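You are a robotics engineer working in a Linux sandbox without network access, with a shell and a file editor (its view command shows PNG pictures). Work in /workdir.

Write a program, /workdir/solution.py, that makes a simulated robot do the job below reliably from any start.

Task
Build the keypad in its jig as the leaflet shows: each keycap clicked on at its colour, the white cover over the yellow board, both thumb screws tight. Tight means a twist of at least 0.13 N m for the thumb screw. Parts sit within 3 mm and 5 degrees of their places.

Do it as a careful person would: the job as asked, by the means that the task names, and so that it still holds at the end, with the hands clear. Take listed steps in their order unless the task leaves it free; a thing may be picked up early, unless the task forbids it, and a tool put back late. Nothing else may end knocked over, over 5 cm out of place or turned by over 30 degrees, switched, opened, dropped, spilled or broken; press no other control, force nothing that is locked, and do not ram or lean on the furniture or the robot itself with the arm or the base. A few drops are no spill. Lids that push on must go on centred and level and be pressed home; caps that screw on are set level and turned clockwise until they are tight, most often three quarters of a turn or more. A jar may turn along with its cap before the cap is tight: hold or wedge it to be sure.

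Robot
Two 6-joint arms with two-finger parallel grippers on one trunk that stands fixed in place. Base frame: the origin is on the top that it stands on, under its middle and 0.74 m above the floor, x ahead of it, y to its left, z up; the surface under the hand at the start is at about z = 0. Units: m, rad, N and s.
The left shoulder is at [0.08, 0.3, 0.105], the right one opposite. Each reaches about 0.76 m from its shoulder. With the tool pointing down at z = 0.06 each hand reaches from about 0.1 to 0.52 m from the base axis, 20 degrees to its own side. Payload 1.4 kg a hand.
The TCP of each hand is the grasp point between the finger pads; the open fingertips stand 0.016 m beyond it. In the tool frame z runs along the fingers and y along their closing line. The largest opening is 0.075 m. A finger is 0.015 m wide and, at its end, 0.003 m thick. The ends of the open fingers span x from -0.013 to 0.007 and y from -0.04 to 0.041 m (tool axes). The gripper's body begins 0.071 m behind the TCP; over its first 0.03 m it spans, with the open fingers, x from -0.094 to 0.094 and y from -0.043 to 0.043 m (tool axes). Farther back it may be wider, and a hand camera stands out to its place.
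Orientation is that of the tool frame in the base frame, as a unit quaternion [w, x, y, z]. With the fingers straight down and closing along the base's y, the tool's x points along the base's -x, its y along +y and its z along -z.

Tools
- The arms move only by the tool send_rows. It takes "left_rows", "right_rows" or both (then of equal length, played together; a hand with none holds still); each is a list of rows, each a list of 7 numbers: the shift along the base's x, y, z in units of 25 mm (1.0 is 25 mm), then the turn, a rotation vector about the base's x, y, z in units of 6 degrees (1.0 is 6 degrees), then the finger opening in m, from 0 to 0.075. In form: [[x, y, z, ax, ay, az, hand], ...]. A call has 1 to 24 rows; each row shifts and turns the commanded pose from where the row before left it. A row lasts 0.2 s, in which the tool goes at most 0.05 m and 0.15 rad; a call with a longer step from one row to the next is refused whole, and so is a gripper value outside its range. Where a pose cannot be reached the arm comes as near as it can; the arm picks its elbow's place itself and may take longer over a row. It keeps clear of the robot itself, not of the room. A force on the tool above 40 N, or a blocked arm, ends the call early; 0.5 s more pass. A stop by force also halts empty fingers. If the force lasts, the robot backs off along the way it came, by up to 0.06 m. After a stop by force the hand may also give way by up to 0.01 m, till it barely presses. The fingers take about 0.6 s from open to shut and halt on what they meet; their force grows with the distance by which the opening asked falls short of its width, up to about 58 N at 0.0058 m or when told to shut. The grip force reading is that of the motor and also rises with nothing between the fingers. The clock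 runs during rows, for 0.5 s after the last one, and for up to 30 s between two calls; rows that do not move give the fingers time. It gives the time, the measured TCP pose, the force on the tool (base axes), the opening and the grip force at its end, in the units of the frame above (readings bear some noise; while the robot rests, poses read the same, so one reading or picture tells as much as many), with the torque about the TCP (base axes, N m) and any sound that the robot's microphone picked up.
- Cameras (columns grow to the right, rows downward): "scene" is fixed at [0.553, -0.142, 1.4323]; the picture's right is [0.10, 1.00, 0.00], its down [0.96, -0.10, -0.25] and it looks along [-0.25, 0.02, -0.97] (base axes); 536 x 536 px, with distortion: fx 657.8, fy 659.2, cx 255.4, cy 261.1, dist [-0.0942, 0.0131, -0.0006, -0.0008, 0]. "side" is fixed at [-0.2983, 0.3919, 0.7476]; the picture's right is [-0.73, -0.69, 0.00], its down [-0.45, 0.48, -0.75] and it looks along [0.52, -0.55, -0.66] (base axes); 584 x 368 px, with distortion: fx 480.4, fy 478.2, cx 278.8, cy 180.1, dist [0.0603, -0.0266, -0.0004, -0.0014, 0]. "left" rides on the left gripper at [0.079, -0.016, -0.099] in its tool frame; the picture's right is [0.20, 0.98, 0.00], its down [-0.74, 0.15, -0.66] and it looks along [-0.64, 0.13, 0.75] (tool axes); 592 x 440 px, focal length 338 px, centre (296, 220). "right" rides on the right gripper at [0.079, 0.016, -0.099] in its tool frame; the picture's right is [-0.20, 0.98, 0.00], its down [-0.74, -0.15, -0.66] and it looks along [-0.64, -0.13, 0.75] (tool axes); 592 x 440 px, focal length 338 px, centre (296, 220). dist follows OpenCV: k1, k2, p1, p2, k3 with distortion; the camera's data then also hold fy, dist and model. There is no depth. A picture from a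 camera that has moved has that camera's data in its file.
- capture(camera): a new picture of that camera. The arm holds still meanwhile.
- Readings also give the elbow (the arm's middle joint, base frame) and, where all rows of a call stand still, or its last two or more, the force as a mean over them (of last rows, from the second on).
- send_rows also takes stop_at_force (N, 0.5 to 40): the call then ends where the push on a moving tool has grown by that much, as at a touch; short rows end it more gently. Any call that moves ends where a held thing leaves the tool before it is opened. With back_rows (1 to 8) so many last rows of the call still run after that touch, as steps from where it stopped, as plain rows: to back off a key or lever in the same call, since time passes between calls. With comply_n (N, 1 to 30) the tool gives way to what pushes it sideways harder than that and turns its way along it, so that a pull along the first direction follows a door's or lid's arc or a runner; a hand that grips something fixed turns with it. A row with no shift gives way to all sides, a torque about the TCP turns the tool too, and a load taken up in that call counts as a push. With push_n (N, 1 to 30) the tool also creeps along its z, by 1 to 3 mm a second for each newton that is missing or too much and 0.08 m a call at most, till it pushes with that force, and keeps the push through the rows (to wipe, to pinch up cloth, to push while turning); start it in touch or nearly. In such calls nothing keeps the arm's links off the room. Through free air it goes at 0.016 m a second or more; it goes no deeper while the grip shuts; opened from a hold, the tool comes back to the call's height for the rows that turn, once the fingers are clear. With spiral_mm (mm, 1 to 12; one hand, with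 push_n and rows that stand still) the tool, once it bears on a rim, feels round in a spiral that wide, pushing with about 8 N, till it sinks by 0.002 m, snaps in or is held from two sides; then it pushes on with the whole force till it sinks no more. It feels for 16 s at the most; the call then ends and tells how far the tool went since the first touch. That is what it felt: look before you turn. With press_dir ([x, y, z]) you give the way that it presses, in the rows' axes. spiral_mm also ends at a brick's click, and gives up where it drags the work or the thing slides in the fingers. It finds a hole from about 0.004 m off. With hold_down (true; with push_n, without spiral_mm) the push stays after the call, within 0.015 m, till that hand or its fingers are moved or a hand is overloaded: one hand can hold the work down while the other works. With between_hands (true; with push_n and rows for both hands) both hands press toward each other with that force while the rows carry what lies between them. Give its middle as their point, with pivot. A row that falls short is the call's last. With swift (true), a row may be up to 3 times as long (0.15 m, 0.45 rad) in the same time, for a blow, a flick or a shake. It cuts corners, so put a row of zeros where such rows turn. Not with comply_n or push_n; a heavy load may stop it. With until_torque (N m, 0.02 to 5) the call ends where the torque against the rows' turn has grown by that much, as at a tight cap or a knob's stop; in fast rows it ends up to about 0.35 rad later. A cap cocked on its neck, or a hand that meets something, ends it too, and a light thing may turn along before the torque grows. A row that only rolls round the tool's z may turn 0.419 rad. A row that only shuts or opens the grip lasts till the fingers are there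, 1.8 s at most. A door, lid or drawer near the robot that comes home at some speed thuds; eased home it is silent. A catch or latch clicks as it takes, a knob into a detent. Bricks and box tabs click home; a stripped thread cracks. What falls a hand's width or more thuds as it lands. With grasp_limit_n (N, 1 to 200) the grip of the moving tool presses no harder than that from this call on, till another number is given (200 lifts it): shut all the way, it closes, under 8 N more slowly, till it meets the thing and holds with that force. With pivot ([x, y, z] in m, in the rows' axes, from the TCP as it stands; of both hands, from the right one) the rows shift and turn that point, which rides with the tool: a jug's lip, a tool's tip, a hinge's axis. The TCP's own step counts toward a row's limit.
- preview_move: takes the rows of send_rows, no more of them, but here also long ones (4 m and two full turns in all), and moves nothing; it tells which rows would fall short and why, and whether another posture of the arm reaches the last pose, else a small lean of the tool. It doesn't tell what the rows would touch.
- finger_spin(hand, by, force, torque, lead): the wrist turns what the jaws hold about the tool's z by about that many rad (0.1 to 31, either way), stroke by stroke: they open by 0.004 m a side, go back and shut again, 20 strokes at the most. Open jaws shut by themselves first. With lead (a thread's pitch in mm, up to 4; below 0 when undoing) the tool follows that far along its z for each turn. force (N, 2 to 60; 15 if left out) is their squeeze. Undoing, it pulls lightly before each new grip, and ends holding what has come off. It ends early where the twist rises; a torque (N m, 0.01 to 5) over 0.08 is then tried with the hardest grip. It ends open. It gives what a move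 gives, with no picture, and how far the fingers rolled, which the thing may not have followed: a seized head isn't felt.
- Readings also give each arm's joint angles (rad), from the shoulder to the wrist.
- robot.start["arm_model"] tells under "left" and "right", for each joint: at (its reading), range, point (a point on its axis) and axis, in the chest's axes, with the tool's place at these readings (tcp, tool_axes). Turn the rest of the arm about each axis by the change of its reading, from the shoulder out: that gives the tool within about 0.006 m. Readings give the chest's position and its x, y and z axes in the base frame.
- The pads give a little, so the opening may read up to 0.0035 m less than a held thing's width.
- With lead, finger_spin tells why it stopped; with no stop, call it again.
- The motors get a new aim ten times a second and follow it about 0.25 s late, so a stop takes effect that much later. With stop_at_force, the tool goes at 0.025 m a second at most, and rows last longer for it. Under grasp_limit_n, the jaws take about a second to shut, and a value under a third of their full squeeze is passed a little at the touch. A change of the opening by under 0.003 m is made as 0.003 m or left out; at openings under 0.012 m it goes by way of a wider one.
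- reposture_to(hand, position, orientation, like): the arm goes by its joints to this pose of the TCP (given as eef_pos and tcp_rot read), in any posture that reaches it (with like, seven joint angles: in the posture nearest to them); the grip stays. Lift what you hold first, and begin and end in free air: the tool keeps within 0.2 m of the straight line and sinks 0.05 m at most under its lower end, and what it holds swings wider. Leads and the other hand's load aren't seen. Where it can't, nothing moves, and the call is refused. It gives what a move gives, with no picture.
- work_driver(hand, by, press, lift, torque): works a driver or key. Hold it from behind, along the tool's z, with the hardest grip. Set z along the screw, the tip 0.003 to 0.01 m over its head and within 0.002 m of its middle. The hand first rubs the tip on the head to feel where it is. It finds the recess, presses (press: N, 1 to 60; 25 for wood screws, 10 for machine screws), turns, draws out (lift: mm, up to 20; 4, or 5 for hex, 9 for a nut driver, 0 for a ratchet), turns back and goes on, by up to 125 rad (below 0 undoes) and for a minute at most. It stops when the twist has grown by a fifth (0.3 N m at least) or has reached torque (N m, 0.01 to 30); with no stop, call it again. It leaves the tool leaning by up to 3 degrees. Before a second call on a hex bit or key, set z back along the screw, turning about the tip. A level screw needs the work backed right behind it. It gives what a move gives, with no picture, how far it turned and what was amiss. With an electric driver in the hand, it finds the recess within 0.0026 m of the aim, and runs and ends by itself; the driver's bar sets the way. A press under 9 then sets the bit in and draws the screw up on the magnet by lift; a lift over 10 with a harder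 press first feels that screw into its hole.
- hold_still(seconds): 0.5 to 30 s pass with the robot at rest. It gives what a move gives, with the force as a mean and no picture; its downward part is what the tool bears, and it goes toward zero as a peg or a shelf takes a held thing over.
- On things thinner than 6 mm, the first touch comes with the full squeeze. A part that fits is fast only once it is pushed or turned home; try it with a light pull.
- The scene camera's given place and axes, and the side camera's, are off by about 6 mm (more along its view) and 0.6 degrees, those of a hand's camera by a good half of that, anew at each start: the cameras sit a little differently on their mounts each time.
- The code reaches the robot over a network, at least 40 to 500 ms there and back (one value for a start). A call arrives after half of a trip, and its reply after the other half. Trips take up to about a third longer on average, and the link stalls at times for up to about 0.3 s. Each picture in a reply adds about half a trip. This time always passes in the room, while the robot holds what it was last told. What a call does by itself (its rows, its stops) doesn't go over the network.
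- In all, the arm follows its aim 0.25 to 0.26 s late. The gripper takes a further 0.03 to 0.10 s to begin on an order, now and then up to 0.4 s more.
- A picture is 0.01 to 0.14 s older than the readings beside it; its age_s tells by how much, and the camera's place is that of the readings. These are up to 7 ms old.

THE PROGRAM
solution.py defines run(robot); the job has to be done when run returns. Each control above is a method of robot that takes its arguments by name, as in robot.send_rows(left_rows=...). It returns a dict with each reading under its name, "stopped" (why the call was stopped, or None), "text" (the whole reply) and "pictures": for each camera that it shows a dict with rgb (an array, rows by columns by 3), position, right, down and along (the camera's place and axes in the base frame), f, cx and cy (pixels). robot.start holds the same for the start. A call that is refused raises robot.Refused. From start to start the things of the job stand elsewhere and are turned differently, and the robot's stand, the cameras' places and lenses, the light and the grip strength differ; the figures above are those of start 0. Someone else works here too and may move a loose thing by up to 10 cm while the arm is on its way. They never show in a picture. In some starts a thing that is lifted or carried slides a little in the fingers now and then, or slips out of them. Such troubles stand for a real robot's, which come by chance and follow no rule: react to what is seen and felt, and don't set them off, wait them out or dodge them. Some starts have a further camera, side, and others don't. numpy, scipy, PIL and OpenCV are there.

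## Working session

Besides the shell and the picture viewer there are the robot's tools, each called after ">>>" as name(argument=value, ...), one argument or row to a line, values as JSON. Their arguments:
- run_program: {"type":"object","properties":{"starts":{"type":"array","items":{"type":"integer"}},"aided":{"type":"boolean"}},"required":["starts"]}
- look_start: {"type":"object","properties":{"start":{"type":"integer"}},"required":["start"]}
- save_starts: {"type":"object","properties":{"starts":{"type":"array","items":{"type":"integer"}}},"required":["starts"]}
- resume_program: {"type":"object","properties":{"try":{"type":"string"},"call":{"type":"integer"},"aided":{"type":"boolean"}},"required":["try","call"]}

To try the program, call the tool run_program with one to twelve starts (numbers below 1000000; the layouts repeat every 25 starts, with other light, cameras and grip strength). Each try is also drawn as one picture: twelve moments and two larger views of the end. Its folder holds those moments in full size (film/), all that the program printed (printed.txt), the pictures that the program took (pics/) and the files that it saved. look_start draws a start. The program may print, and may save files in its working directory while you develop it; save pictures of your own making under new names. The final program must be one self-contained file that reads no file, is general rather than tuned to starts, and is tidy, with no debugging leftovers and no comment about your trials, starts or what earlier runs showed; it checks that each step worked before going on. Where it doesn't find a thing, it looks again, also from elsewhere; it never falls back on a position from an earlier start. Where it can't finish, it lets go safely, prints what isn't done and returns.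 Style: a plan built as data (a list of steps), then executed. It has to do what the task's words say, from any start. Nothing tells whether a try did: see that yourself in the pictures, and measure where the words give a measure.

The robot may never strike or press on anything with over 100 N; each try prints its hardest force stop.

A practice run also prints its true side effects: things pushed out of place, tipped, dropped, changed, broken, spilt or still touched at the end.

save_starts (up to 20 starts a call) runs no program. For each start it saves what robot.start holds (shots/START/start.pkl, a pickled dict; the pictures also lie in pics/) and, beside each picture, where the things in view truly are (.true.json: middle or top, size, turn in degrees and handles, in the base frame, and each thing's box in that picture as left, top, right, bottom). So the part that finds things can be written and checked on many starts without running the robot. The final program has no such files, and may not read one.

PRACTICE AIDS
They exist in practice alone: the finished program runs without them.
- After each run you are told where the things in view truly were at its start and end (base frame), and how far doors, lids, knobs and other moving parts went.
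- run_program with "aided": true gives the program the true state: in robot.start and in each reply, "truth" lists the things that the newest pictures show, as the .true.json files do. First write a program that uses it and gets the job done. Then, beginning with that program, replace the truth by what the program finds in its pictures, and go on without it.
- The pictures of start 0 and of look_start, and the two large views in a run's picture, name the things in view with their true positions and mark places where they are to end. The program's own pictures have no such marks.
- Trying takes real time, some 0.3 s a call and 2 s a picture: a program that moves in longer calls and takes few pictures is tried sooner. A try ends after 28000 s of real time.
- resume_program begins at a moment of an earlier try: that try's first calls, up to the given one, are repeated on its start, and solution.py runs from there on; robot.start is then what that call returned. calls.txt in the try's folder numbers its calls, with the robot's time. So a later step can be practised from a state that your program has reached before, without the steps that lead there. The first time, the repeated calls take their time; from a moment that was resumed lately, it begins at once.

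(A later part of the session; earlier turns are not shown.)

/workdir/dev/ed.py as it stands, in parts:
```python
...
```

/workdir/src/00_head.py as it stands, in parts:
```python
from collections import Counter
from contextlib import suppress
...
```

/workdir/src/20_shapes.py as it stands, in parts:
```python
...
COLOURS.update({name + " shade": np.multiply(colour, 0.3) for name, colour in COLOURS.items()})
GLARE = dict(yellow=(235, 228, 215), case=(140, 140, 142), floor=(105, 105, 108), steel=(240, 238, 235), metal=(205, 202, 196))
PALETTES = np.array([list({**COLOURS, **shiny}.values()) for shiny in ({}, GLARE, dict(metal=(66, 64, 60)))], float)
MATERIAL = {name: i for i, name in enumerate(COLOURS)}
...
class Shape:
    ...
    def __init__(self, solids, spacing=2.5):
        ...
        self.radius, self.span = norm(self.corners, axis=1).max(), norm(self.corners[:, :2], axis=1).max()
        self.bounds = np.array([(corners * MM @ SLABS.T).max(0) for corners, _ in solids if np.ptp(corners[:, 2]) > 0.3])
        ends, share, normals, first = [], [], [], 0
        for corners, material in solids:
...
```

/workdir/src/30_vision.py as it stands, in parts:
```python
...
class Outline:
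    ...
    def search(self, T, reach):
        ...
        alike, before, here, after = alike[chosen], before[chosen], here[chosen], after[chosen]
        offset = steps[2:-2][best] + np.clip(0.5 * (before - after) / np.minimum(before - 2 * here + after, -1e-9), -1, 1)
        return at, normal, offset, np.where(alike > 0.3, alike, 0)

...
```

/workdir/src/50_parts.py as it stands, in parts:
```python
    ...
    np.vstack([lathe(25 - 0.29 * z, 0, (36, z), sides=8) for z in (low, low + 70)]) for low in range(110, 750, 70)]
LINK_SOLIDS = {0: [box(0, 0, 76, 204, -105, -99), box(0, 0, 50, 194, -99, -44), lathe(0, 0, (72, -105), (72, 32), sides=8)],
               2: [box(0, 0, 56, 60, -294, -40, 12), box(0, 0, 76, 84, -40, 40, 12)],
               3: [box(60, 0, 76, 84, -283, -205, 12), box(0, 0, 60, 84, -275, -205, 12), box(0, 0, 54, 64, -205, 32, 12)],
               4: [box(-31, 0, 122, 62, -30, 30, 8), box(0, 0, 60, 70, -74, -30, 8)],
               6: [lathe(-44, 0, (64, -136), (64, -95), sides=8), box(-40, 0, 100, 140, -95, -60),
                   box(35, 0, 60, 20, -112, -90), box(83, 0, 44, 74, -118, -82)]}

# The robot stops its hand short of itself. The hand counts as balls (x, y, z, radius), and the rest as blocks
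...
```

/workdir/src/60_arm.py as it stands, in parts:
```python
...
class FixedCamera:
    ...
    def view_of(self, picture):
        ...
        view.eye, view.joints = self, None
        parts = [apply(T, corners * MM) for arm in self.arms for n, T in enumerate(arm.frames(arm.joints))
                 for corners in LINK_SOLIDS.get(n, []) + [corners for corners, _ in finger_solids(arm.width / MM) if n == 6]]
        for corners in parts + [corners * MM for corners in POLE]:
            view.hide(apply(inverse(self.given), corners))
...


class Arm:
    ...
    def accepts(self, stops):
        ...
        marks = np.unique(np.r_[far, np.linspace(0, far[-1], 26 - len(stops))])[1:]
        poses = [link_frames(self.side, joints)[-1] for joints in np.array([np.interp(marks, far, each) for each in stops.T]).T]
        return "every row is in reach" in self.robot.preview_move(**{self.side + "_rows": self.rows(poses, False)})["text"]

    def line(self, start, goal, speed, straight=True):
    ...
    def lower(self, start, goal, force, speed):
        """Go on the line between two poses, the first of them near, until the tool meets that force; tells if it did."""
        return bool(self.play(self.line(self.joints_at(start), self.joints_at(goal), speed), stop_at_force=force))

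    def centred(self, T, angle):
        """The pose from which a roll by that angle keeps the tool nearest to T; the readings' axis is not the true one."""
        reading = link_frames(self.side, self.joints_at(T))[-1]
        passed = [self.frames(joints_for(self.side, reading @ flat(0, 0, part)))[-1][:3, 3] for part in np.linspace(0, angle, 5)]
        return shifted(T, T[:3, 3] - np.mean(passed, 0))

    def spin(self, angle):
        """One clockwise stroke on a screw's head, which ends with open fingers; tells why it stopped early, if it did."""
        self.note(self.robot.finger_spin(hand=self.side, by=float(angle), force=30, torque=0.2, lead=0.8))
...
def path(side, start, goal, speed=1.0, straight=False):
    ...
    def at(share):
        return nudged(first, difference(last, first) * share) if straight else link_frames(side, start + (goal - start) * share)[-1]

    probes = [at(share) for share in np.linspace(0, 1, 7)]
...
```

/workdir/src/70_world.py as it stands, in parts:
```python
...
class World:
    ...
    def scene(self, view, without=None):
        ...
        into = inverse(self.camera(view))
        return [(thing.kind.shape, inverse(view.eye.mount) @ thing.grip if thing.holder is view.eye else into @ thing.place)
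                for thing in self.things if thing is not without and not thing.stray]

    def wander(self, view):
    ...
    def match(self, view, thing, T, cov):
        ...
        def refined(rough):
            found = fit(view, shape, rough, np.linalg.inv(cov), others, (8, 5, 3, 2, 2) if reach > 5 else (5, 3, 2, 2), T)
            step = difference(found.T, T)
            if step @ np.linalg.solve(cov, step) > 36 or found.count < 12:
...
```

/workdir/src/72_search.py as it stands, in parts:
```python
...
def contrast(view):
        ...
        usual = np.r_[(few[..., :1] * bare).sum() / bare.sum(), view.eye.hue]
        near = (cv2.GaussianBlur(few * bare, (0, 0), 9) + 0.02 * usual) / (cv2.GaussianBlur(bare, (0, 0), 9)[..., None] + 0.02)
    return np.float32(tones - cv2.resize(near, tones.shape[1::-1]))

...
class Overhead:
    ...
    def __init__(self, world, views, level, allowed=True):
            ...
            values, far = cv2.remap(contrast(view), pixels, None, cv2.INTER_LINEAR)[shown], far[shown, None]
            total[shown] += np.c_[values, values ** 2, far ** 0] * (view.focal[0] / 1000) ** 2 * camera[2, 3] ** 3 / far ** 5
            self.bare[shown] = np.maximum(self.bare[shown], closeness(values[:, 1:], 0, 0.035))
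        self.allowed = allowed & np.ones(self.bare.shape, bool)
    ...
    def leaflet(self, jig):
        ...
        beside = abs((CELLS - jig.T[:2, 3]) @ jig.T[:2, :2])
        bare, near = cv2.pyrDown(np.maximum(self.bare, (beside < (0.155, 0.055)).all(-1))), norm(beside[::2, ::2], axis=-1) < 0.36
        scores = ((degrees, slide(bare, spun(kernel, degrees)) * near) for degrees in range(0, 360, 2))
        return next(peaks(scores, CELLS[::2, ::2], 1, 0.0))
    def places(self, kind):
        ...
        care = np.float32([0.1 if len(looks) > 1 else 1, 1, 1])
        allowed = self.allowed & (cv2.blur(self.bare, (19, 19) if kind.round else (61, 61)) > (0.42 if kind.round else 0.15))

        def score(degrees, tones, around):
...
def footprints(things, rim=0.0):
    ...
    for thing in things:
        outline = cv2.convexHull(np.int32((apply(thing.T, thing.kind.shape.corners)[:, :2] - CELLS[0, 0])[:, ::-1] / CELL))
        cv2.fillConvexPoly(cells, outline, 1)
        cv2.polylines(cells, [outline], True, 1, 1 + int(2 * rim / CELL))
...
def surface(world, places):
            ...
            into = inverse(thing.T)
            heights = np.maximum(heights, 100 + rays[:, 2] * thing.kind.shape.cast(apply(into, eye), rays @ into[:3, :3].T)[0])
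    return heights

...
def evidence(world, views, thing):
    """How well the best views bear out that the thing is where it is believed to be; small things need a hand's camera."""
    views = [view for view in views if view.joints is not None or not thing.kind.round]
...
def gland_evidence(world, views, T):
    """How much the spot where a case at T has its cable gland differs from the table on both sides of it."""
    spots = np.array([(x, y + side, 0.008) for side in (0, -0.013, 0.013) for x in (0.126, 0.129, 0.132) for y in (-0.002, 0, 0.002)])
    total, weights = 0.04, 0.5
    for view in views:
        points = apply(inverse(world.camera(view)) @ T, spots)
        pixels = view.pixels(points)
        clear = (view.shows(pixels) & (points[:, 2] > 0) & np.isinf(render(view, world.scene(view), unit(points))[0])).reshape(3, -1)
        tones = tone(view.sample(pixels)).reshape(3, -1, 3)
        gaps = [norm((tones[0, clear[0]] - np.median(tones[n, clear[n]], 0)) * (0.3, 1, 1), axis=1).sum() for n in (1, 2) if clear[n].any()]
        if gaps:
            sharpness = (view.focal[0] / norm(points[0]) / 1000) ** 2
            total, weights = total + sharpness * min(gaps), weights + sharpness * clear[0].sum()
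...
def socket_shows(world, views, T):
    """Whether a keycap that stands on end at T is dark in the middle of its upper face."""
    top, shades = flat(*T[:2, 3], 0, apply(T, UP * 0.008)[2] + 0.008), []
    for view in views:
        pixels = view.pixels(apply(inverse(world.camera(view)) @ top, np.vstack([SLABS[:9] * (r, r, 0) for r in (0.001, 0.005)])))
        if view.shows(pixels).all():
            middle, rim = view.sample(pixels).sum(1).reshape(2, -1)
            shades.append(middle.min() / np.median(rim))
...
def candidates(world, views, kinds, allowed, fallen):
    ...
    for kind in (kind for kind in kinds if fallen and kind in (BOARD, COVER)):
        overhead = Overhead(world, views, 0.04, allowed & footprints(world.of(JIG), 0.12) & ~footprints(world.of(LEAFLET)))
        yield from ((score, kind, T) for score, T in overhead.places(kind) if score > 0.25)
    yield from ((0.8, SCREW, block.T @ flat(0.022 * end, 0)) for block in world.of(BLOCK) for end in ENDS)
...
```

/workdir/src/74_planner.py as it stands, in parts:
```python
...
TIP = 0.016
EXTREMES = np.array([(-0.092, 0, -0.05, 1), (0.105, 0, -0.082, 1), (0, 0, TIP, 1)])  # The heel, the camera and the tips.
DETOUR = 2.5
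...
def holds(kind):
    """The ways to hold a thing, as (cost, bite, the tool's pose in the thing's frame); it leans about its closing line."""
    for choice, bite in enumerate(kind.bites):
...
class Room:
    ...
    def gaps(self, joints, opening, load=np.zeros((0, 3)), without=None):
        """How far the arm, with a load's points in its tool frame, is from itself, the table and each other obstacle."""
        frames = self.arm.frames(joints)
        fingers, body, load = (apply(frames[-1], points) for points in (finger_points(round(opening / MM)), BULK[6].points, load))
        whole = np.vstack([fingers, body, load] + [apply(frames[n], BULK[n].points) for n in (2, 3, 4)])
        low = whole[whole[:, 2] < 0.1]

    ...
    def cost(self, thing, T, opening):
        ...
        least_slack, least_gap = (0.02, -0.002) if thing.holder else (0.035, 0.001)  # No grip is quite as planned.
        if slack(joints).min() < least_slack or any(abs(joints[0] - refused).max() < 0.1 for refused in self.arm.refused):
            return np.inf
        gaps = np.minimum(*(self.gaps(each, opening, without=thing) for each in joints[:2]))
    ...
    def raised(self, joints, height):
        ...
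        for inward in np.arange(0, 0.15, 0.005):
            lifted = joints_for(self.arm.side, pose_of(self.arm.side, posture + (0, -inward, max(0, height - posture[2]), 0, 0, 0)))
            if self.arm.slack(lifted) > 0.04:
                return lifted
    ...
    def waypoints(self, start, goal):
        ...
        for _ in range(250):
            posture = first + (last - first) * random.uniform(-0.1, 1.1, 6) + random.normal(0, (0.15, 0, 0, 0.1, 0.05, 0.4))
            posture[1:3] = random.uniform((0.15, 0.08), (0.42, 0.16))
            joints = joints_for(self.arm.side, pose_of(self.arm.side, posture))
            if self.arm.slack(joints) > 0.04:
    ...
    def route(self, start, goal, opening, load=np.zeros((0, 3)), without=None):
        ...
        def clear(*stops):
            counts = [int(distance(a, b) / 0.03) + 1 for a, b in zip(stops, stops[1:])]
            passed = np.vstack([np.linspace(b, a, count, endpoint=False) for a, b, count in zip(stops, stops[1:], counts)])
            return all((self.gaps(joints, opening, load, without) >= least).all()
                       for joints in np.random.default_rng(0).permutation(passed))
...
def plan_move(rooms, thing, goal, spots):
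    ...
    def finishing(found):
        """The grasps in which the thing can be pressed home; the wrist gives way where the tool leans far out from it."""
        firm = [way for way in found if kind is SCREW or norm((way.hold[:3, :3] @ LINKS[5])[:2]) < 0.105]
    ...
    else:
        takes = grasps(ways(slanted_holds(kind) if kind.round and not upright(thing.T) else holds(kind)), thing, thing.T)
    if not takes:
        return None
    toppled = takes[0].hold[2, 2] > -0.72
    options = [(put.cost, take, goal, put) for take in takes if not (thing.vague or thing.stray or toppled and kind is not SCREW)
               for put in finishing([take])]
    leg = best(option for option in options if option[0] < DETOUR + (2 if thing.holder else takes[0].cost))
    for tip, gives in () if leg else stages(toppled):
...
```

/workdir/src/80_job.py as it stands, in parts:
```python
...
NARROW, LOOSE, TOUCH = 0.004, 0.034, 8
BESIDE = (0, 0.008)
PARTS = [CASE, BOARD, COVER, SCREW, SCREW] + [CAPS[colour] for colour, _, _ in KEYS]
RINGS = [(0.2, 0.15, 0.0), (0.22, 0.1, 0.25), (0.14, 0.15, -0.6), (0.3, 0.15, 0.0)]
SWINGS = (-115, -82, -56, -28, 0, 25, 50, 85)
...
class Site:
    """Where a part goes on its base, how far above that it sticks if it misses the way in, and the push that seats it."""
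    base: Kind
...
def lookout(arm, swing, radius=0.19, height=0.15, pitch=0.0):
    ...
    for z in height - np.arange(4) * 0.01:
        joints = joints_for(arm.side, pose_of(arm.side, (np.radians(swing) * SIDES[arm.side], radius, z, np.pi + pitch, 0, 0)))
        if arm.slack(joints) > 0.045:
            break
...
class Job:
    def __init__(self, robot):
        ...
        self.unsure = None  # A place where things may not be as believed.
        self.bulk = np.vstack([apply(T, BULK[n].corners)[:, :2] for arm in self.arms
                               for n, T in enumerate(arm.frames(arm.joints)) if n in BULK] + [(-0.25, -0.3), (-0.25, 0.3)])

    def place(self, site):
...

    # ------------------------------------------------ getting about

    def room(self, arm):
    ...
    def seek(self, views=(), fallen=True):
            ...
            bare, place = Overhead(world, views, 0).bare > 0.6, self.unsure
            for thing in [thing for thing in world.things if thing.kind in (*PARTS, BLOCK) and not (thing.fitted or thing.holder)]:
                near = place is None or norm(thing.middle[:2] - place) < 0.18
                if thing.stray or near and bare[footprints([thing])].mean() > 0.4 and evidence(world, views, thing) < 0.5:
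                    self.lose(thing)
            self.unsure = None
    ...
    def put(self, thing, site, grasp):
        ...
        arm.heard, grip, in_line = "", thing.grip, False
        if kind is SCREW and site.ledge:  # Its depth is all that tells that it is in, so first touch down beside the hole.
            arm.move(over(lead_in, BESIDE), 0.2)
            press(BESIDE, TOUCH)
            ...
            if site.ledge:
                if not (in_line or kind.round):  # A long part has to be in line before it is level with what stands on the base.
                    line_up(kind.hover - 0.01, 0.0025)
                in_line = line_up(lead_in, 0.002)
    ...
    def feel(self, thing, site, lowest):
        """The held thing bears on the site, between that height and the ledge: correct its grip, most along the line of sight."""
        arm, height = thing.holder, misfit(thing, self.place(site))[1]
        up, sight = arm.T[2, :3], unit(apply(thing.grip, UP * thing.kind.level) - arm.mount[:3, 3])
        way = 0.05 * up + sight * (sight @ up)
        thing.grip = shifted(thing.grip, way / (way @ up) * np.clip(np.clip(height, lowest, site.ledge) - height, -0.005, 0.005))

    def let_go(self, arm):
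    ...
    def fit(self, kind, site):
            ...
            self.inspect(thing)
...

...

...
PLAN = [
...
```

View /workdir/runs/044_start316/film.png

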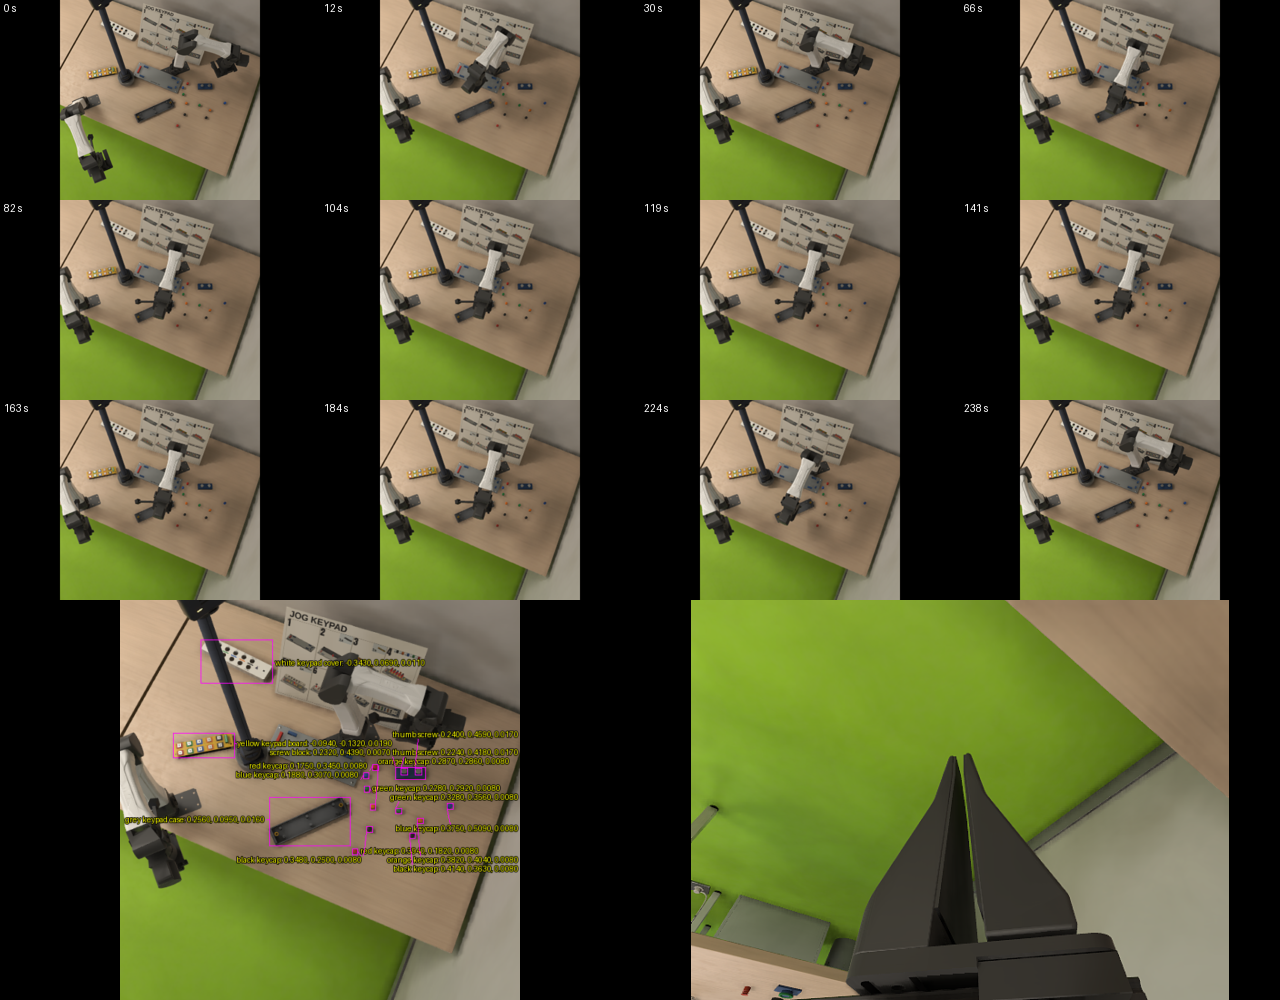

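```bash
cd /workdir; grep "STEP\|STOCK\|TROUBLE\| pick \| put \|IDENT" runs/045_start523/log.txt | grep -v keycap | cut -c1-200 | head -50; for r in runs/045_*; do echo -n "$(basename $r) "; grep -c "twist" $r/log.txt; done | tr '\n' ' '
```

```text
   0 STEP check the cameras
   0 STEP find the jig
  23 STEP find the parts
  23 STEP set the case into the jig
  23  pick case [185.5 168.9 0.0 yaw 97.5 tilt 0.0] left bite 0.056 cost 0.0 lean -0
  31  put case [328.8 168.5 8.0 yaw -89.7 tilt 0.0] 0.008 cost 1.7 tool x [0.01, -1.0, -0.0]
  46 STEP set the board onto its pins
  46  pick board [221.3 491.6 13.0 yaw -99.3 tilt 0.0] left bite 0.046 cost 0.8 lean -0
  54  put board [328.7 167.9 26.0 yaw -89.8 tilt 0.0] 0.0055 cost 2.3 tool x [0.01, -1.0, 0.01]
  56 TROUBLE the board slipped out of the fingers
  66 STOCK missing [] | board [295.4 421.9 0.0 yaw -104.1 tilt 0.0]
  66  pick board [295.4 421.9 0.0 yaw -104.1 tilt 0.0] left bite 0.0369 cost 6.5 lean 0
  75  put board [328.7 167.9 26.0 yaw -89.8 tilt 0.0] 0.0055 cost 1.0 tool x [0.01, -1.0, -0.0]
 327 STEP put on the cover
 327  pick cover [500.9 482.0 0.0 yaw -58.7 tilt 0.0] left bite 0.056 cost 0.8 lean 10
 339 TROUBLE the cover is not seen in the fingers
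 340  pick cover [501.2 482.3 -1.4 yaw -59.0 tilt 0.0] left bite 0.056 cost 0.8 lean 10
 347 TROUBLE the cover slipped out of the fingers
 358 STOCK missing [] | cover [505.1 485.2 2.5 yaw -57.8 tilt 0.7]
 358  pick cover [505.1 485.2 2.5 yaw -57.8 tilt 0.7] left bite 0.056 cost 0.8 lean 10
 366  put cover [327.6 169.2 20.6 yaw -89.7 tilt 0.1] 0.008 cost 0.9 tool x [0.0, -0.99, 0.17]
 380 STEP put in the first thumb screw
 380  pick thumb screw [374.4 -24.5 4.0 yaw -84.5 tilt 0.0] left bite 0.018 cost 1.3 lean -0
 389  put thumb screw [327.8 274.7 37.0 yaw -89.7 tilt 0.1] 0.0065 cost 0.3 tool x [-0.27, 0.96, -0.01]
 403 STEP put in the second thumb screw
 403  pick thumb screw [392.4 -141.3 0.0 yaw 0.0 tilt 0.0] right bite 0.018 cost 0.2 lean 0
 415  put thumb screw [328.5 63.0 37.0 yaw -89.7 tilt 0.0] 0.0065 cost 0.6 tool x [-0.5, 0.87, -0.01]
 428 STEP tighten the first thumb screw
 487 STEP tighten the second thumb screw
 554 STEP take the hands away
045_start500 4 045_start503 4 045_start505 4 045_start506 4 045_start507 4 045_start508 4 045_start511 4 045_start512 4 045_start515 4 045_start522 4 045_start523 4 045_start524 4 
```

```bash
cd /workdir; cat dev/debug.py | head -70; cat dev/trace.py | head -60
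```

```text
# ---- dev only
import pickle as _pk, time as _time, os as _os
np.set_printoptions(precision=1,suppress=True,linewidth=200)
DBG=dict(n=0,calls=0)
def fmt(T): return f'[{T[0,3]*1e3:.1f} {T[1,3]*1e3:.1f} {T[2,3]*1e3:.1f} yaw {np.degrees(heading(T)):.1f} tilt {np.degrees(tilt(T)):.1f}]'
def six(d): return f'{d[:3]*1e3}{np.degrees(d[3:])}'
def dbg_draw(view,shape,T,others,label):
    if not hasattr(view,'dbg'):
        view.dbg=cv2.resize((255*(view.rgb/255)**0.8).astype(np.uint8)[:,:,::-1],None,fx=2,fy=2,interpolation=cv2.INTER_CUBIC); view.lines=0
    o=Outline(view,shape,T,others,most=1500)
    if len(o.points):
        at,n,off,al=o.search(T,2)
        for p,f,a in zip(at,off,al):
            q=(p+0.5)*2-0.5; cv2.circle(view.dbg,(int(q[0]*16),int(q[1]*16)),14,(0,255,0) if a>0 and abs(f)<1 else (255,0,255),-1,cv2.LINE_AA,4)
    view.lines+=1; cv2.putText(view.dbg,label,(5,26*view.lines),0,0.8,(0,0,255),2)
    _os.makedirs('dbg',exist_ok=True); cv2.imwrite(f'dbg/{getattr(view,"n",0):03d}.jpg',view.dbg)
_match=World.match
def _m(self,view,thing,T,cov):
    f=_match(self,view,thing,T,cov)
    if not DBG.get('quiet'): dbg_draw(view,thing.kind.shape,f.T,self.scene(view,thing),f'{getattr(view,"n",0)} {thing.kind.name} {f.score:.2f} {f.count}')
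    return f
World.match=_m
for _c in (Arm,FixedCamera):
    def _wrap(f):
        def g(self):
            v=f(self); v.n=DBG['calls']; return v
        return g
    _c.capture=_wrap(_c.capture)
class Spy:
    def __init__(s,r): s.r=r; s.start=r.start; s.Refused=r.Refused; s.truth=r.start.get('truth')
    def __getattr__(s,k):
        def f(**kw):
            o=getattr(s.r,k)(**kw); DBG['calls']+=1; s.truth=o.get('truth',s.truth); s.last=o
            if k!='capture':
                extra={x:o[x] for x in o if not x.startswith(('left_','right_','chest','left joints','right joints')) and x not in('clock','text','truth','pictures','stops so far') and not x.startswith('stopped in') and o[x] is not None}
                if extra: print('   call',DBG['calls'],k,extra)
            return o
        return f
import io as _io
class _P(_pk.Pickler):
    def persistent_id(s,o):
        if isinstance(o,Spy): return 'robot'
        if isinstance(o,Kind): return 'K:'+o.name
        if isinstance(o,type) and globals().get(o.__name__) is o and o.__module__==__name__: return 'C:'+o.__name__
class _U(_pk.Unpickler):
    def persistent_load(s,p):
        if p=='robot': return s.robot
        if p[:2]=='C:': return globals()[p[2:]]
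        return {k.name:k for k in list(globals().values())+list(CAPS.values()) if isinstance(k,Kind)}[p[2:]]
def save_ck(obj):
    with open(f'ck{DBG["calls"]:04d}.pkl','wb') as f: _P(f).dump(obj)
    print('CK',DBG['calls'])
def load_ck(robot,run,call):
    import glob
    u=_U(open(glob.glob(f'/workdir/runs/{run}*/ck{call:04d}.pkl')[0],'rb')); u.robot=Spy(robot); DBG['calls']=call
    return u.load()
REC=[]
_play=Arm.play
def _p(self,poses,still=1,**o):
    q0,a0=self.joints,self.aim; r=_play(self,poses,still,**o)
    REC.append(dict(side=self.side,q0=q0,a0=a0,q=self.joints,aim=self.aim,F=self.force,M=np.array(self.reply[self.side+'_wrist_torque']),o=o,n=len(poses),call=DBG['calls'],want=getattr(self,'_want',None))); self._want=None
    with open('rec.pkl','wb') as f: _pk.dump(REC,f)
    return r
Arm.play=_p
_cmd=Arm.line
def _c2(self,a,j,*r,**k): self._want=j; return _cmd(self,a,j,*r,**k)
Arm.line=_c2
# ---- dev only: tracing of the job
def log(*a):
    with open('log.txt','a') as f: print(f'{DBG["calls"]:4d}',*a,file=f)
def _spy_get(s,k):
    def f(**kw):
        if DBG['calls']>DBG.get('cap',1200): raise RuntimeError('call cap')
        try: o=getattr(s.r,k)(**kw)
        except s.Refused as e: DBG['calls']+=1; log('   REFUSED',k,e); raise
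        DBG['calls']+=1; s.last=o
        if k=='capture': s.truth=o.get('truth')
        if k=='preview_move':
            if 'every row' not in o['text']: log('   preview',o['text'][:300].replace('\n',' / '))
        elif k!='capture':
            DBG['clock']=o['clock']
            extra={x:o[x] for x in o if not x.startswith(('left_','right_','chest','left joints','right joints')) and x not in('clock','text','truth','pictures','stops so far') and not x.startswith('stopped in') and o[x] is not None}
            if extra: log('   call',k,extra)
        return o
    return f
Spy.__getattr__=_spy_get
def _wrapm(cls,name,before=None,after=None):
    f=getattr(cls,name)
    def g(self,*a,**k):
        if before: before(self,*a,**k)
        r=f(self,*a,**k)
        if after: after(self,r,*a,**k)
        return r
    g.__name__=name; setattr(cls,name,g)
SC=[]
def _oa(self,r,view,thing,*a,**k):
    if r.sought: SC.append(f'{thing.kind.name[:5]}{"*" if thing.holder else ""} {r.score:.2f}')
_wrapm(World,'match',None,_oa)
def _true(job,thing):
    tr=job.robot.truth
    if not tr: return
    tr=tr['things'] if isinstance(tr,dict) else tr
    key={'case':'keypad case','board':'keypad board','cover':'keypad cover'}.get(thing.kind.name,thing.kind.name)
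    c=[t for t in tr if key in t['name']]
    if not c: return
    t=min(c,key=lambda t:norm(np.array(t['centre'])-thing.place[:3,3]))
    y=np.radians(t['yaw']); y=y if thing.kind.round or abs(wrap(y-heading(thing.place)))<1.6 else y+np.pi
    T=flat(*t['centre'][:2],y,t['centre'][2]-t['size'][2]/2)
    return (T@flat(-0.0065,0) if thing.kind is CASE else T),t['tilt']
def _off(job):
    t=DBG.get('thing'); s=DBG.get('site'); P=job.place(s)
    return six(difference(t.place,P@flat(0,0,heading(t.place)-heading(P) if t.kind.round else 0)))
def _la(self,r,arm,*a,**k):
    t=DBG.get('thing'); s=DBG.get('site'); x=''
    if t is not None and s is not None:
        x='off '+_off(self)
        if s.base is not JIG and self.world.of(s.base):
            a,b=_true(self,t),_true(self,self.world.of(s.base)[0])
            if a and b: x+=f' TRUE {(a[0][:3,3]-(b[0]@s.at)[:3,3])*1e3} tilt {a[1]},{b[1]}'
    elif t is not None:
        a=_true(self,t); x=fmt(t.place)+(f' TRUE {fmt(a[0])} {a[1]}' if a else '')
    log('   look',' '.join(SC),x); SC.clear()
_wrapm(Job,'look',lambda s,*a,**k:SC.clear(),_la)
def _pb(self,thing,grasp):
    DBG['thing']=thing; DBG['site']=None
    log(' pick',thing.kind.name,fmt(thing.T),grasp.room.arm.side,f'bite {grasp.bite.width} cost {grasp.cost:.1f} lean {np.degrees(np.arcsin(grasp.T[2,0])):.0f}')
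def _pa(self,r,thing,grasp): log('   grip',six(difference(thing.grip,inverse(inverse(thing.T)@grasp.T))),thing.holder.width)
```

```bash
cd /workdir; cat src/[0-9]*.py > /tmp/before.py; cd dev; cat > _e.py <<'E'
from ed import *
sub('00','from collections import Counter','''"""Build the keypad in its jig with two arms.

Parts are found by matching solid models to the pictures' edges. One Kalman filter follows them, along with the flaws
of the arms and cameras. A planner chooses the arm and the hold, and hands a part on by way of the table if need be.
PLAN, at the end, lists the steps; each is worked at until it is seen, heard or felt to be done.
"""
from collections import Counter''')
sub('20','''GLARE = dict(yellow=(235, 228, 215), case=(140, 140, 142), floor=(105, 105, 108), steel=(240, 238, 235), metal=(205, 202, 196))''',
'''GLARE = dict(yellow=(235, 228, 215), case=(140, 140, 142), floor=(105, 105, 108), steel=(240, 238, 235),
             metal=(205, 202, 196))''')
sub('20','''        self.bounds = np.array([(corners * MM @ SLABS.T).max(0) for corners, _ in solids if np.ptp(corners[:, 2]) > 0.3])''',
'''        self.bounds = np.array([(corners * MM @ SLABS.T).max(0) for corners, _ in solids
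                                if np.ptp(corners[:, 2]) > 0.3])''')
sub('30','''        offset = steps[2:-2][best] + np.clip(0.5 * (before - after) / np.minimum(before - 2 * here + after, -1e-9), -1, 1)
''','''        curvature = np.minimum(before - 2 * here + after, -1e-9)
        offset = steps[2:-2][best] + np.clip(0.5 * (before - after) / curvature, -1, 1)
''')
sub('50','''LINK_SOLIDS = {0: [box(0, 0, 76, 204, -105, -99), box(0, 0, 50, 194, -99, -44), lathe(0, 0, (72, -105), (72, 32), sides=8)],
               2: [box(0, 0, 56, 60, -294, -40, 12), box(0, 0, 76, 84, -40, 40, 12)],
               3: [box(60, 0, 76, 84, -283, -205, 12), box(0, 0, 60, 84, -275, -205, 12), box(0, 0, 54, 64, -205, 32, 12)],
               4: [box(-31, 0, 122, 62, -30, 30, 8), box(0, 0, 60, 70, -74, -30, 8)],
               6: [lathe(-44, 0, (64, -136), (64, -95), sides=8), box(-40, 0, 100, 140, -95, -60),
                   box(35, 0, 60, 20, -112, -90), box(83, 0, 44, 74, -118, -82)]}''',
'''LINK_SOLIDS = {
    0: [box(0, 0, 76, 204, -105, -99), box(0, 0, 50, 194, -99, -44), lathe(0, 0, (72, -105), (72, 32), sides=8)],
    2: [box(0, 0, 56, 60, -294, -40, 12), box(0, 0, 76, 84, -40, 40, 12)],
    3: [box(60, 0, 76, 84, -283, -205, 12), box(0, 0, 60, 84, -275, -205, 12), box(0, 0, 54, 64, -205, 32, 12)],
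    4: [box(-31, 0, 122, 62, -30, 30, 8), box(0, 0, 60, 70, -74, -30, 8)],
    6: [lathe(-44, 0, (64, -136), (64, -95), sides=8), box(-40, 0, 100, 140, -95, -60),
        box(35, 0, 60, 20, -112, -90), box(83, 0, 44, 74, -118, -82)]}''')
sub('60','''        parts = [apply(T, corners * MM) for arm in self.arms for n, T in enumerate(arm.frames(arm.joints))
                 for corners in LINK_SOLIDS.get(n, []) + [corners for corners, _ in finger_solids(arm.width / MM) if n == 6]]
''','''        parts = [apply(T, corners * MM) for arm in self.arms for n, T in enumerate(arm.frames(arm.joints))
                 for corners in LINK_SOLIDS.get(n, []) + [solid[0] for solid in finger_solids(arm.width / MM) if n == 6]]
''')
sub('60','''        poses = [link_frames(self.side, joints)[-1] for joints in np.array([np.interp(marks, far, each) for each in stops.T]).T]
        return "every row is in reach" in self.robot.preview_move(**{self.side + "_rows": self.rows(poses, False)})["text"]
''','''        passed = np.array([np.interp(marks, far, each) for each in stops.T]).T
        rows = self.rows([link_frames(self.side, joints)[-1] for joints in passed], False)
        return "every row is in reach" in self.robot.preview_move(**{self.side + "_rows": rows})["text"]
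''')
sub('60','''"""Go on the line between two poses, the first of them near, until the tool meets that force; tells if it did."""''',
'''"""Go on the line between two poses, the first one near, until the tool meets that force; tells if it did."""''')
sub('60','''"""The pose from which a roll by that angle keeps the tool nearest to T; the readings' axis is not the true one."""''',
'''"""The pose from which a roll by that angle keeps the tool nearest to T; it rolls about the axis as read."""''')
sub('60','''        passed = [self.frames(joints_for(self.side, reading @ flat(0, 0, part)))[-1][:3, 3] for part in np.linspace(0, angle, 5)]''',
'''        passed = [self.frames(joints_for(self.side, reading @ flat(0, 0, part)))[-1][:3, 3]
                  for part in np.linspace(0, angle, 5)]''')
sub('60','''"""One clockwise stroke on a screw's head, which ends with open fingers; tells why it stopped early, if it did."""''',
'''"""One clockwise stroke on a screw's head, ending with open fingers; tells why it stopped early, if it did."""''')
sub('60','''        return nudged(first, difference(last, first) * share) if straight else link_frames(side, start + (goal - start) * share)[-1]
''','''        if straight:
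            return nudged(first, difference(last, first) * share)
        return link_frames(side, start + (goal - start) * share)[-1]
''')
sub('70','''        return [(thing.kind.shape, inverse(view.eye.mount) @ thing.grip if thing.holder is view.eye else into @ thing.place)
''','''        return [(thing.kind.shape,
                 inverse(view.eye.mount) @ thing.grip if thing.holder is view.eye else into @ thing.place)
''')
sub('70','''            found = fit(view, shape, rough, np.linalg.inv(cov), others, (8, 5, 3, 2, 2) if reach > 5 else (5, 3, 2, 2), T)
''','''            reaches = (8, 5, 3, 2, 2) if reach > 5 else (5, 3, 2, 2)
            found = fit(view, shape, rough, np.linalg.inv(cov), others, reaches, T)
''')
sub('72','''        near = (cv2.GaussianBlur(few * bare, (0, 0), 9) + 0.02 * usual) / (cv2.GaussianBlur(bare, (0, 0), 9)[..., None] + 0.02)
''','''        weights = cv2.GaussianBlur(bare, (0, 0), 9)[..., None]
        near = (cv2.GaussianBlur(few * bare, (0, 0), 9) + 0.02 * usual) / (weights + 0.02)
''')
sub('72','''            total[shown] += np.c_[values, values ** 2, far ** 0] * (view.focal[0] / 1000) ** 2 * camera[2, 3] ** 3 / far ** 5
''','''            sharpness = (view.focal[0] / 1000) ** 2 * camera[2, 3] ** 3 / far ** 5
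            total[shown] += np.c_[values, values ** 2, far ** 0] * sharpness
''')
sub('72','''        bare, near = cv2.pyrDown(np.maximum(self.bare, (beside < (0.155, 0.055)).all(-1))), norm(beside[::2, ::2], axis=-1) < 0.36
''','''        bare = cv2.pyrDown(np.maximum(self.bare, (beside < (0.155, 0.055)).all(-1)))
        near = norm(beside[::2, ::2], axis=-1) < 0.36
''')
sub('72','''        allowed = self.allowed & (cv2.blur(self.bare, (19, 19) if kind.round else (61, 61)) > (0.42 if kind.round else 0.15))
''','''        window, least_bare = ((19, 19), 0.42) if kind.round else ((61, 61), 0.15)
        allowed = self.allowed & (cv2.blur(self.bare, window) > least_bare)
''')
sub('72','''        outline = cv2.convexHull(np.int32((apply(thing.T, thing.kind.shape.corners)[:, :2] - CELLS[0, 0])[:, ::-1] / CELL))
''','''        corners = apply(thing.T, thing.kind.shape.corners)[:, :2]
        outline = cv2.convexHull(np.int32((corners - CELLS[0, 0])[:, ::-1] / CELL))
''')
sub('72','''            heights = np.maximum(heights, 100 + rays[:, 2] * thing.kind.shape.cast(apply(into, eye), rays @ into[:3, :3].T)[0])
''','''            depths = thing.kind.shape.cast(apply(into, eye), rays @ into[:3, :3].T)[0]
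            heights = np.maximum(heights, 100 + rays[:, 2] * depths)
''')
sub('72','''"""How well the best views bear out that the thing is where it is believed to be; small things need a hand's camera."""''',
'''"""How well the best views bear out where the thing is believed to be; small things need a hand's camera."""''')
sub('72','''    spots = np.array([(x, y + side, 0.008) for side in (0, -0.013, 0.013) for x in (0.126, 0.129, 0.132) for y in (-0.002, 0, 0.002)])
''','''    spots = np.array([(x, y + side, 0.008) for side in (0, -0.013, 0.013)
                      for x in (0.126, 0.129, 0.132) for y in (-0.002, 0, 0.002)])
''')
sub('72','''        clear = (view.shows(pixels) & (points[:, 2] > 0) & np.isinf(render(view, world.scene(view), unit(points))[0])).reshape(3, -1)
''','''        unhidden = np.isinf(render(view, world.scene(view), unit(points))[0])
        clear = (view.shows(pixels) & (points[:, 2] > 0) & unhidden).reshape(3, -1)
''')
sub('72','''        gaps = [norm((tones[0, clear[0]] - np.median(tones[n, clear[n]], 0)) * (0.3, 1, 1), axis=1).sum() for n in (1, 2) if clear[n].any()]
''','''        gaps = [norm((tones[0, clear[0]] - np.median(tones[n, clear[n]], 0)) * (0.3, 1, 1), axis=1).sum()
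                for n in (1, 2) if clear[n].any()]
''')
sub('72','''    top, shades = flat(*T[:2, 3], 0, apply(T, UP * 0.008)[2] + 0.008), []
    for view in views:
        pixels = view.pixels(apply(inverse(world.camera(view)) @ top, np.vstack([SLABS[:9] * (r, r, 0) for r in (0.001, 0.005)])))
''','''    top, shades = flat(*T[:2, 3], 0, apply(T, UP * 0.008)[2] + 0.008), []
    rings = np.vstack([SLABS[:9] * (r, r, 0) for r in (0.001, 0.005)])
    for view in views:
        pixels = view.pixels(apply(inverse(world.camera(view)) @ top, rings))
''')
sub('72','''        overhead = Overhead(world, views, 0.04, allowed & footprints(world.of(JIG), 0.12) & ~footprints(world.of(LEAFLET)))
''','''        by_jig = footprints(world.of(JIG), 0.12) & ~footprints(world.of(LEAFLET))
        overhead = Overhead(world, views, 0.04, allowed & by_jig)
''')
sub('74','''# The heel, the camera and the tips.''','''# Heel, camera and tips.''')
sub('74','''"""The ways to hold a thing, as (cost, bite, the tool's pose in the thing's frame); it leans about its closing line."""''',
'''"""The ways to hold a thing, as (cost, bite, the tool's pose in its frame); the tool leans about its closing line."""''')
sub('74','''"""How far the arm, with a load's points in its tool frame, is from itself, the table and each other obstacle."""''',
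'''"""How far the arm, with a load's points in its tool frame, is from itself, the table and each obstacle."""''')
sub('74','''        fingers, body, load = (apply(frames[-1], points) for points in (finger_points(round(opening / MM)), BULK[6].points, load))
''','''        fingers, body, load = (apply(frames[-1], points)
                               for points in (finger_points(round(opening / MM)), BULK[6].points, load))
''')
sub('74','''        if slack(joints).min() < least_slack or any(abs(joints[0] - refused).max() < 0.1 for refused in self.arm.refused):
''','''        refused = any(abs(joints[0] - each).max() < 0.1 for each in self.arm.refused)
        if refused or slack(joints).min() < least_slack:
''')
sub('74','''            lifted = joints_for(self.arm.side, pose_of(self.arm.side, posture + (0, -inward, max(0, height - posture[2]), 0, 0, 0)))
''','''            change = (0, -inward, max(0, height - posture[2]), 0, 0, 0)
            lifted = joints_for(self.arm.side, pose_of(self.arm.side, posture + change))
''')
sub('74','''            posture = first + (last - first) * random.uniform(-0.1, 1.1, 6) + random.normal(0, (0.15, 0, 0, 0.1, 0.05, 0.4))
''','''            posture = first + (last - first) * random.uniform(-0.1, 1.1, 6)
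            posture += random.normal(0, (0.15, 0, 0, 0.1, 0.05, 0.4))
''')
sub('74','''            counts = [int(distance(a, b) / 0.03) + 1 for a, b in zip(stops, stops[1:])]
            passed = np.vstack([np.linspace(b, a, count, endpoint=False) for a, b, count in zip(stops, stops[1:], counts)])
''','''            passed = np.vstack([np.linspace(b, a, int(distance(a, b) / 0.03) + 1, endpoint=False)
                                for a, b in zip(stops, stops[1:])])
''')
sub('74','''"""The grasps in which the thing can be pressed home; the wrist gives way where the tool leans far out from it."""''',
'''"""The grasps in which the thing can be pressed home; the wrist gives way if the tool leans far out from it."""''')
sub('74','''        takes = grasps(ways(slanted_holds(kind) if kind.round and not upright(thing.T) else holds(kind)), thing, thing.T)
''','''        choice = slanted_holds(kind) if kind.round and not upright(thing.T) else holds(kind)
        takes = grasps(ways(choice), thing, thing.T)
''')
sub('74','''    options = [(put.cost, take, goal, put) for take in takes if not (thing.vague or thing.stray or toppled and kind is not SCREW)
               for put in finishing([take])]
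''','''    ready = not (thing.vague or thing.stray or toppled and kind is not SCREW)
    options = [(put.cost, take, goal, put) for take in takes if ready for put in finishing([take])]
''')
sub('80','''"""Where a part goes on its base, how far above that it sticks if it misses the way in, and the push that seats it."""''',
'''"""Where a part goes on its base, how far above that it sticks if it misses the way in, and the push to seat it."""''')
sub('80','''        joints = joints_for(arm.side, pose_of(arm.side, (np.radians(swing) * SIDES[arm.side], radius, z, np.pi + pitch, 0, 0)))
''','''        posture = np.radians(swing) * SIDES[arm.side], radius, z, np.pi + pitch, 0, 0
        joints = joints_for(arm.side, pose_of(arm.side, posture))
''')
sub('80','''        self.bulk = np.vstack([apply(T, BULK[n].corners)[:, :2] for arm in self.arms
                               for n, T in enumerate(arm.frames(arm.joints)) if n in BULK] + [(-0.25, -0.3), (-0.25, 0.3)])
''','''        self.bulk = np.vstack([apply(T, BULK[n].corners)[:, :2] for arm in self.arms
                               for n, T in enumerate(arm.frames(arm.joints)) if n in BULK] + BEHIND)
''')
sub('80','''BESIDE = (0, 0.008)
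''','''BESIDE = (0, 0.008)
BEHIND = [(-0.25, -0.3), (-0.25, 0.3)]
''')
sub('80','''            for thing in [thing for thing in world.things if thing.kind in (*PARTS, BLOCK) and not (thing.fitted or thing.holder)]:
                near = place is None or norm(thing.middle[:2] - place) < 0.18
                if thing.stray or near and bare[footprints([thing])].mean() > 0.4 and evidence(world, views, thing) < 0.5:
''','''            loose = [thing for thing in world.things if not (thing.fitted or thing.holder)]
            for thing in (thing for thing in loose if thing.kind in (*PARTS, BLOCK)):
                near = place is None or norm(thing.middle[:2] - place) < 0.18
                suspect = near and bare[footprints([thing])].mean() > 0.4
                if thing.stray or suspect and evidence(world, views, thing) < 0.5:
''')
sub('80','''        if kind is SCREW and site.ledge:  # Its depth is all that tells that it is in, so first touch down beside the hole.
''','''        if kind is SCREW and site.ledge:  # Only its depth tells that it is in, so first touch down beside the hole.
''')
sub('80','''                if not (in_line or kind.round):  # A long part has to be in line before it is level with what stands on the base.
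''','''                if not (in_line or kind.round):  # A long part is lined up while clear above what stands on the base.
''')
sub('80','''"""The held thing bears on the site, between that height and the ledge: correct its grip, most along the line of sight."""''',
'''"""The held thing bears on the site, between that height and the ledge: correct its grip by that."""''')
sub('80','''        way = 0.05 * up + sight * (sight @ up)
        thing.grip = shifted(thing.grip, way / (way @ up) * np.clip(np.clip(height, lowest, site.ledge) - height, -0.005, 0.005))
''','''        way = 0.05 * up + sight * (sight @ up)  # The grip is least sure along the line of sight.
        rise = np.clip(np.clip(height, lowest, site.ledge) - height, -0.005, 0.005)
        thing.grip = shifted(thing.grip, way / (way @ up) * rise)
''')
sub('80','''        leg = plan_move([self.room(arm) for arm in self.arms], thing, goal, lambda: free_spots(world, thing, self.table, self.bare))
''','''        leg = plan_move([self.room(arm) for arm in self.arms], thing, goal, lambda: self.spots(thing))
''')
sub('80','''    # ------------------------------------------------ getting about
''','''    def spots(self, thing):
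        return free_spots(self.world, thing, self.table, self.bare)

    # ------------------------------------------------ getting about
''')
sub('80','''        world.attach(thing, world.of(site.base)[0], T, doubt(1, 0.5, 0.05, 0.01) if thing.kind.round else doubt(0.7, 0.2, 0.05, 0.3))
''','''        play = doubt(1, 0.5, 0.05, 0.01) if thing.kind.round else doubt(0.7, 0.2, 0.05, 0.3)
        world.attach(thing, world.of(site.base)[0], T, play)
''')
sub('80','''        T = arm.centred(shifted(poses[0], (screw.T - goal)[:3, 3] * (1, 1, 0) + (self.place(site) - goal)[2, 3] * UP), angle)
''','''        offset = (screw.T - goal)[:3, 3] * (1, 1, 0) + (self.place(site) - goal)[2, 3] * UP
        T = arm.centred(shifted(poses[0], offset), angle)
''')
sub('80','''        take, spots = Grasp(self.room(arm), 0.0, thing.bite, inverse(thing.grip)), free_spots(self.world, thing, self.table, self.bare)[0]
        for spot in sorted(spots, key=lambda spot: norm(spot[:2, 3] - arm.T[:2, 3]))[:300]:
''','''        take = Grasp(self.room(arm), 0.0, thing.bite, inverse(thing.grip))
        for spot in sorted(self.spots(thing)[0], key=lambda spot: norm(spot[:2, 3] - arm.T[:2, 3]))[:300]:
''')
sub('80','''# Each step: what it is, the skill that does it, and the skill's arguments.
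HOLES = {name: Site(COVER, flat(x, 0, 0, 0.0165), 0.0065) for name, x in (("first", -0.106), ("second", 0.106))}
PLAN = [''','''# ---------------------------------------------------------------- the plan

SWITCHES = [(colour, Site(BOARD, flat(x * MM, y * MM, 0, 0.0056), 0.0048, 18, True)) for colour, x, y in KEYS]
HOLES = {name: Site(COVER, flat(x, 0, 0, 0.0165), 0.0065) for name, x in (("first", -0.106), ("second", 0.106))}

# Each step: what it is, the skill that does it, and the skill's arguments.
PLAN = [''')
sub('80','''    *((f"click on a {colour} keycap", Job.fit, (CAPS[colour], Site(BOARD, flat(x * MM, y * MM, 0, 0.0056), 0.0048, 18, True)))
      for colour, x, y in KEYS),
''','''    *((f"click on the next {colour} keycap", Job.fit, (CAPS[colour], site)) for colour, site in SWITCHES),
''')
E
python3 _e.py; cd ..; awk 'length>120 {print FILENAME":"FNR": "length": "$0}' src/*.py
```

```text
src/60_arm.py:45: 121:                  for corners in LINK_SOLIDS.get(n, []) + [solid[0] for solid in finger_solids(arm.width / MM) if n == 6]]
src/74_planner.py:23: 121:     """The ways to hold a thing, as (cost, bite, the tool's pose in its frame); the tool leans about its closing line."""
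```

```bash
cd /workdir/dev; cat > _e.py <<'E'
from ed import *
sub('60','''        parts = [apply(T, corners * MM) for arm in self.arms for n, T in enumerate(arm.frames(arm.joints))
                 for corners in LINK_SOLIDS.get(n, []) + [solid[0] for solid in finger_solids(arm.width / MM) if n == 6]]
        for corners in parts + [corners * MM for corners in POLE]:
            view.hide(apply(inverse(self.given), corners))
''','''        parts = [(np.eye(4), corners) for corners in POLE]
        for arm in self.arms:
            frames = arm.frames(arm.joints)
            parts += [(frames[n], corners) for n, solids in LINK_SOLIDS.items() for corners in solids]
            parts += [(frames[6], corners) for corners, _ in finger_solids(arm.width / MM)]
        for T, corners in parts:
            view.hide(apply(inverse(self.given) @ T, corners * MM))
''')
sub('74','''"""The ways to hold a thing, as (cost, bite, the tool's pose in its frame); the tool leans about its closing line."""''',
'''"""The ways to hold a thing, as (cost, bite, the tool's pose on it); the tool leans about its closing line."""''')
E
python3 _e.py; cd ..; awk 'length>120' src/*.py | wc -l; grep -h -A3 "twist" runs/045_start50[03]/log.txt | cut -c1-260 | head -24; sed -n '440,452p' runs/045_start500/calls.txt | cut -c1-200
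python3 - <<'E'
import ast,re,glob
s=''.join(open(f).read() for f in sorted(glob.glob('/workdir/src/[0-9]*.py'))); t=ast.parse(s)
names=set()
for n in ast.walk(t):
    if isinstance(n,(ast.FunctionDef,ast.ClassDef)): names.add(n.name)
    elif isinstance(n,ast.Name) and isinstance(n.ctx,ast.Store): names.add(n.id)
    elif isinstance(n,ast.Attribute) and isinstance(n.ctx,ast.Store): names.add(n.attr)
    elif isinstance(n,ast.alias): names.add(n.asname or n.name)
    elif isinstance(n,ast.arg): names.add(n.arg)
print([n for n in names if len(re.findall(r'\b'+re.escape(n)+r'\b',s))<2])
for f in ast.walk(t):
    if isinstance(f,ast.FunctionDef):
        st={n.id for n in ast.walk(f) if isinstance(n,ast.Name) and isinstance(n.ctx,ast.Store)}|{a.arg for a in f.args.args}
        ld={n.id for n in ast.walk(f) if isinstance(n,ast.Name) and isinstance(n.ctx,ast.Load)}
        u=st-ld-{'_','self'}
        if u: print(f.name,u)
E
```

```text
0
 412    call finger_spin {'stopped': 'the twist at the wrist rose to the torque asked for', 'fingers rolled': 0.454, 'strokes': 2}
 413    spin to [ 0.8 -0.4 27.4] 0.0265 q6 -0.73
 414    spin from [ 0.9 -2.5 27.1] right by 2.55 q6 -1.21
 415    call finger_spin {'stopped': 'the twist at the wrist rose to the torque asked for', 'fingers rolled': 0.0, 'strokes': 2}
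 416    spin to [ 2.7 -1.2 26.4] 0.0265 q6 -1.11
 418 CK cpu 1 clock 759.1
 418 STEP tighten the second thumb screw
--
 476    call finger_spin {'stopped': 'the twist at the wrist rose to the torque asked for', 'fingers rolled': 0.122, 'strokes': 2}
 477    spin to [-1.1 -1.4 28.3] 0.0277 q6 -1.06
 478    spin from [-1.6 -0.6 27.1] right by 2.55 q6 -1.21
 479    call finger_spin {'stopped': 'the twist at the wrist rose to the torque asked for', 'fingers rolled': 0.07, 'strokes': 2}
 480    spin to [-0.4  0.7 25.5] 0.0265 q6 -0.96
 482 CK cpu 1 clock 1011.5
 482 STEP take the hands away
--
 444    call finger_spin {'stopped': 'the twist at the wrist rose to the torque asked for', 'fingers rolled': 0.593, 'strokes': 2}
 445    spin to [-0.9 -0.8 32.6] 0.0264 q6 -1.21
 446    spin from [-4.1  0.4 29.9] left by 2.55 q6 -1.29
 447    call finger_spin {'stopped': 'the twist at the wrist rose to the torque asked for', 'fingers rolled': 0.105, 'strokes': 2}
 448    spin to [-0.7  0.6 29.3] 0.0273 q6 -1.06
 450 CK cpu 1 clock 920.7
 450 STEP tighten the second thumb screw
--
440 833.3 s reposture_to
441 838.1 s send_rows
442 846.5 s finger_spin
443 847.3 s reposture_to
444 852.0 s send_rows
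445 860.5 s finger_spin
446 861.2 s reposture_to
447 866.0 s send_rows
448 874.4 s finger_spin
449 875.2 s reposture_to
450 880.0 s send_rows
451 888.4 s finger_spin
452 889.2 s reposture_to
['wrap']
search {'score'}
run {'name'}
frames {'joints'}
```

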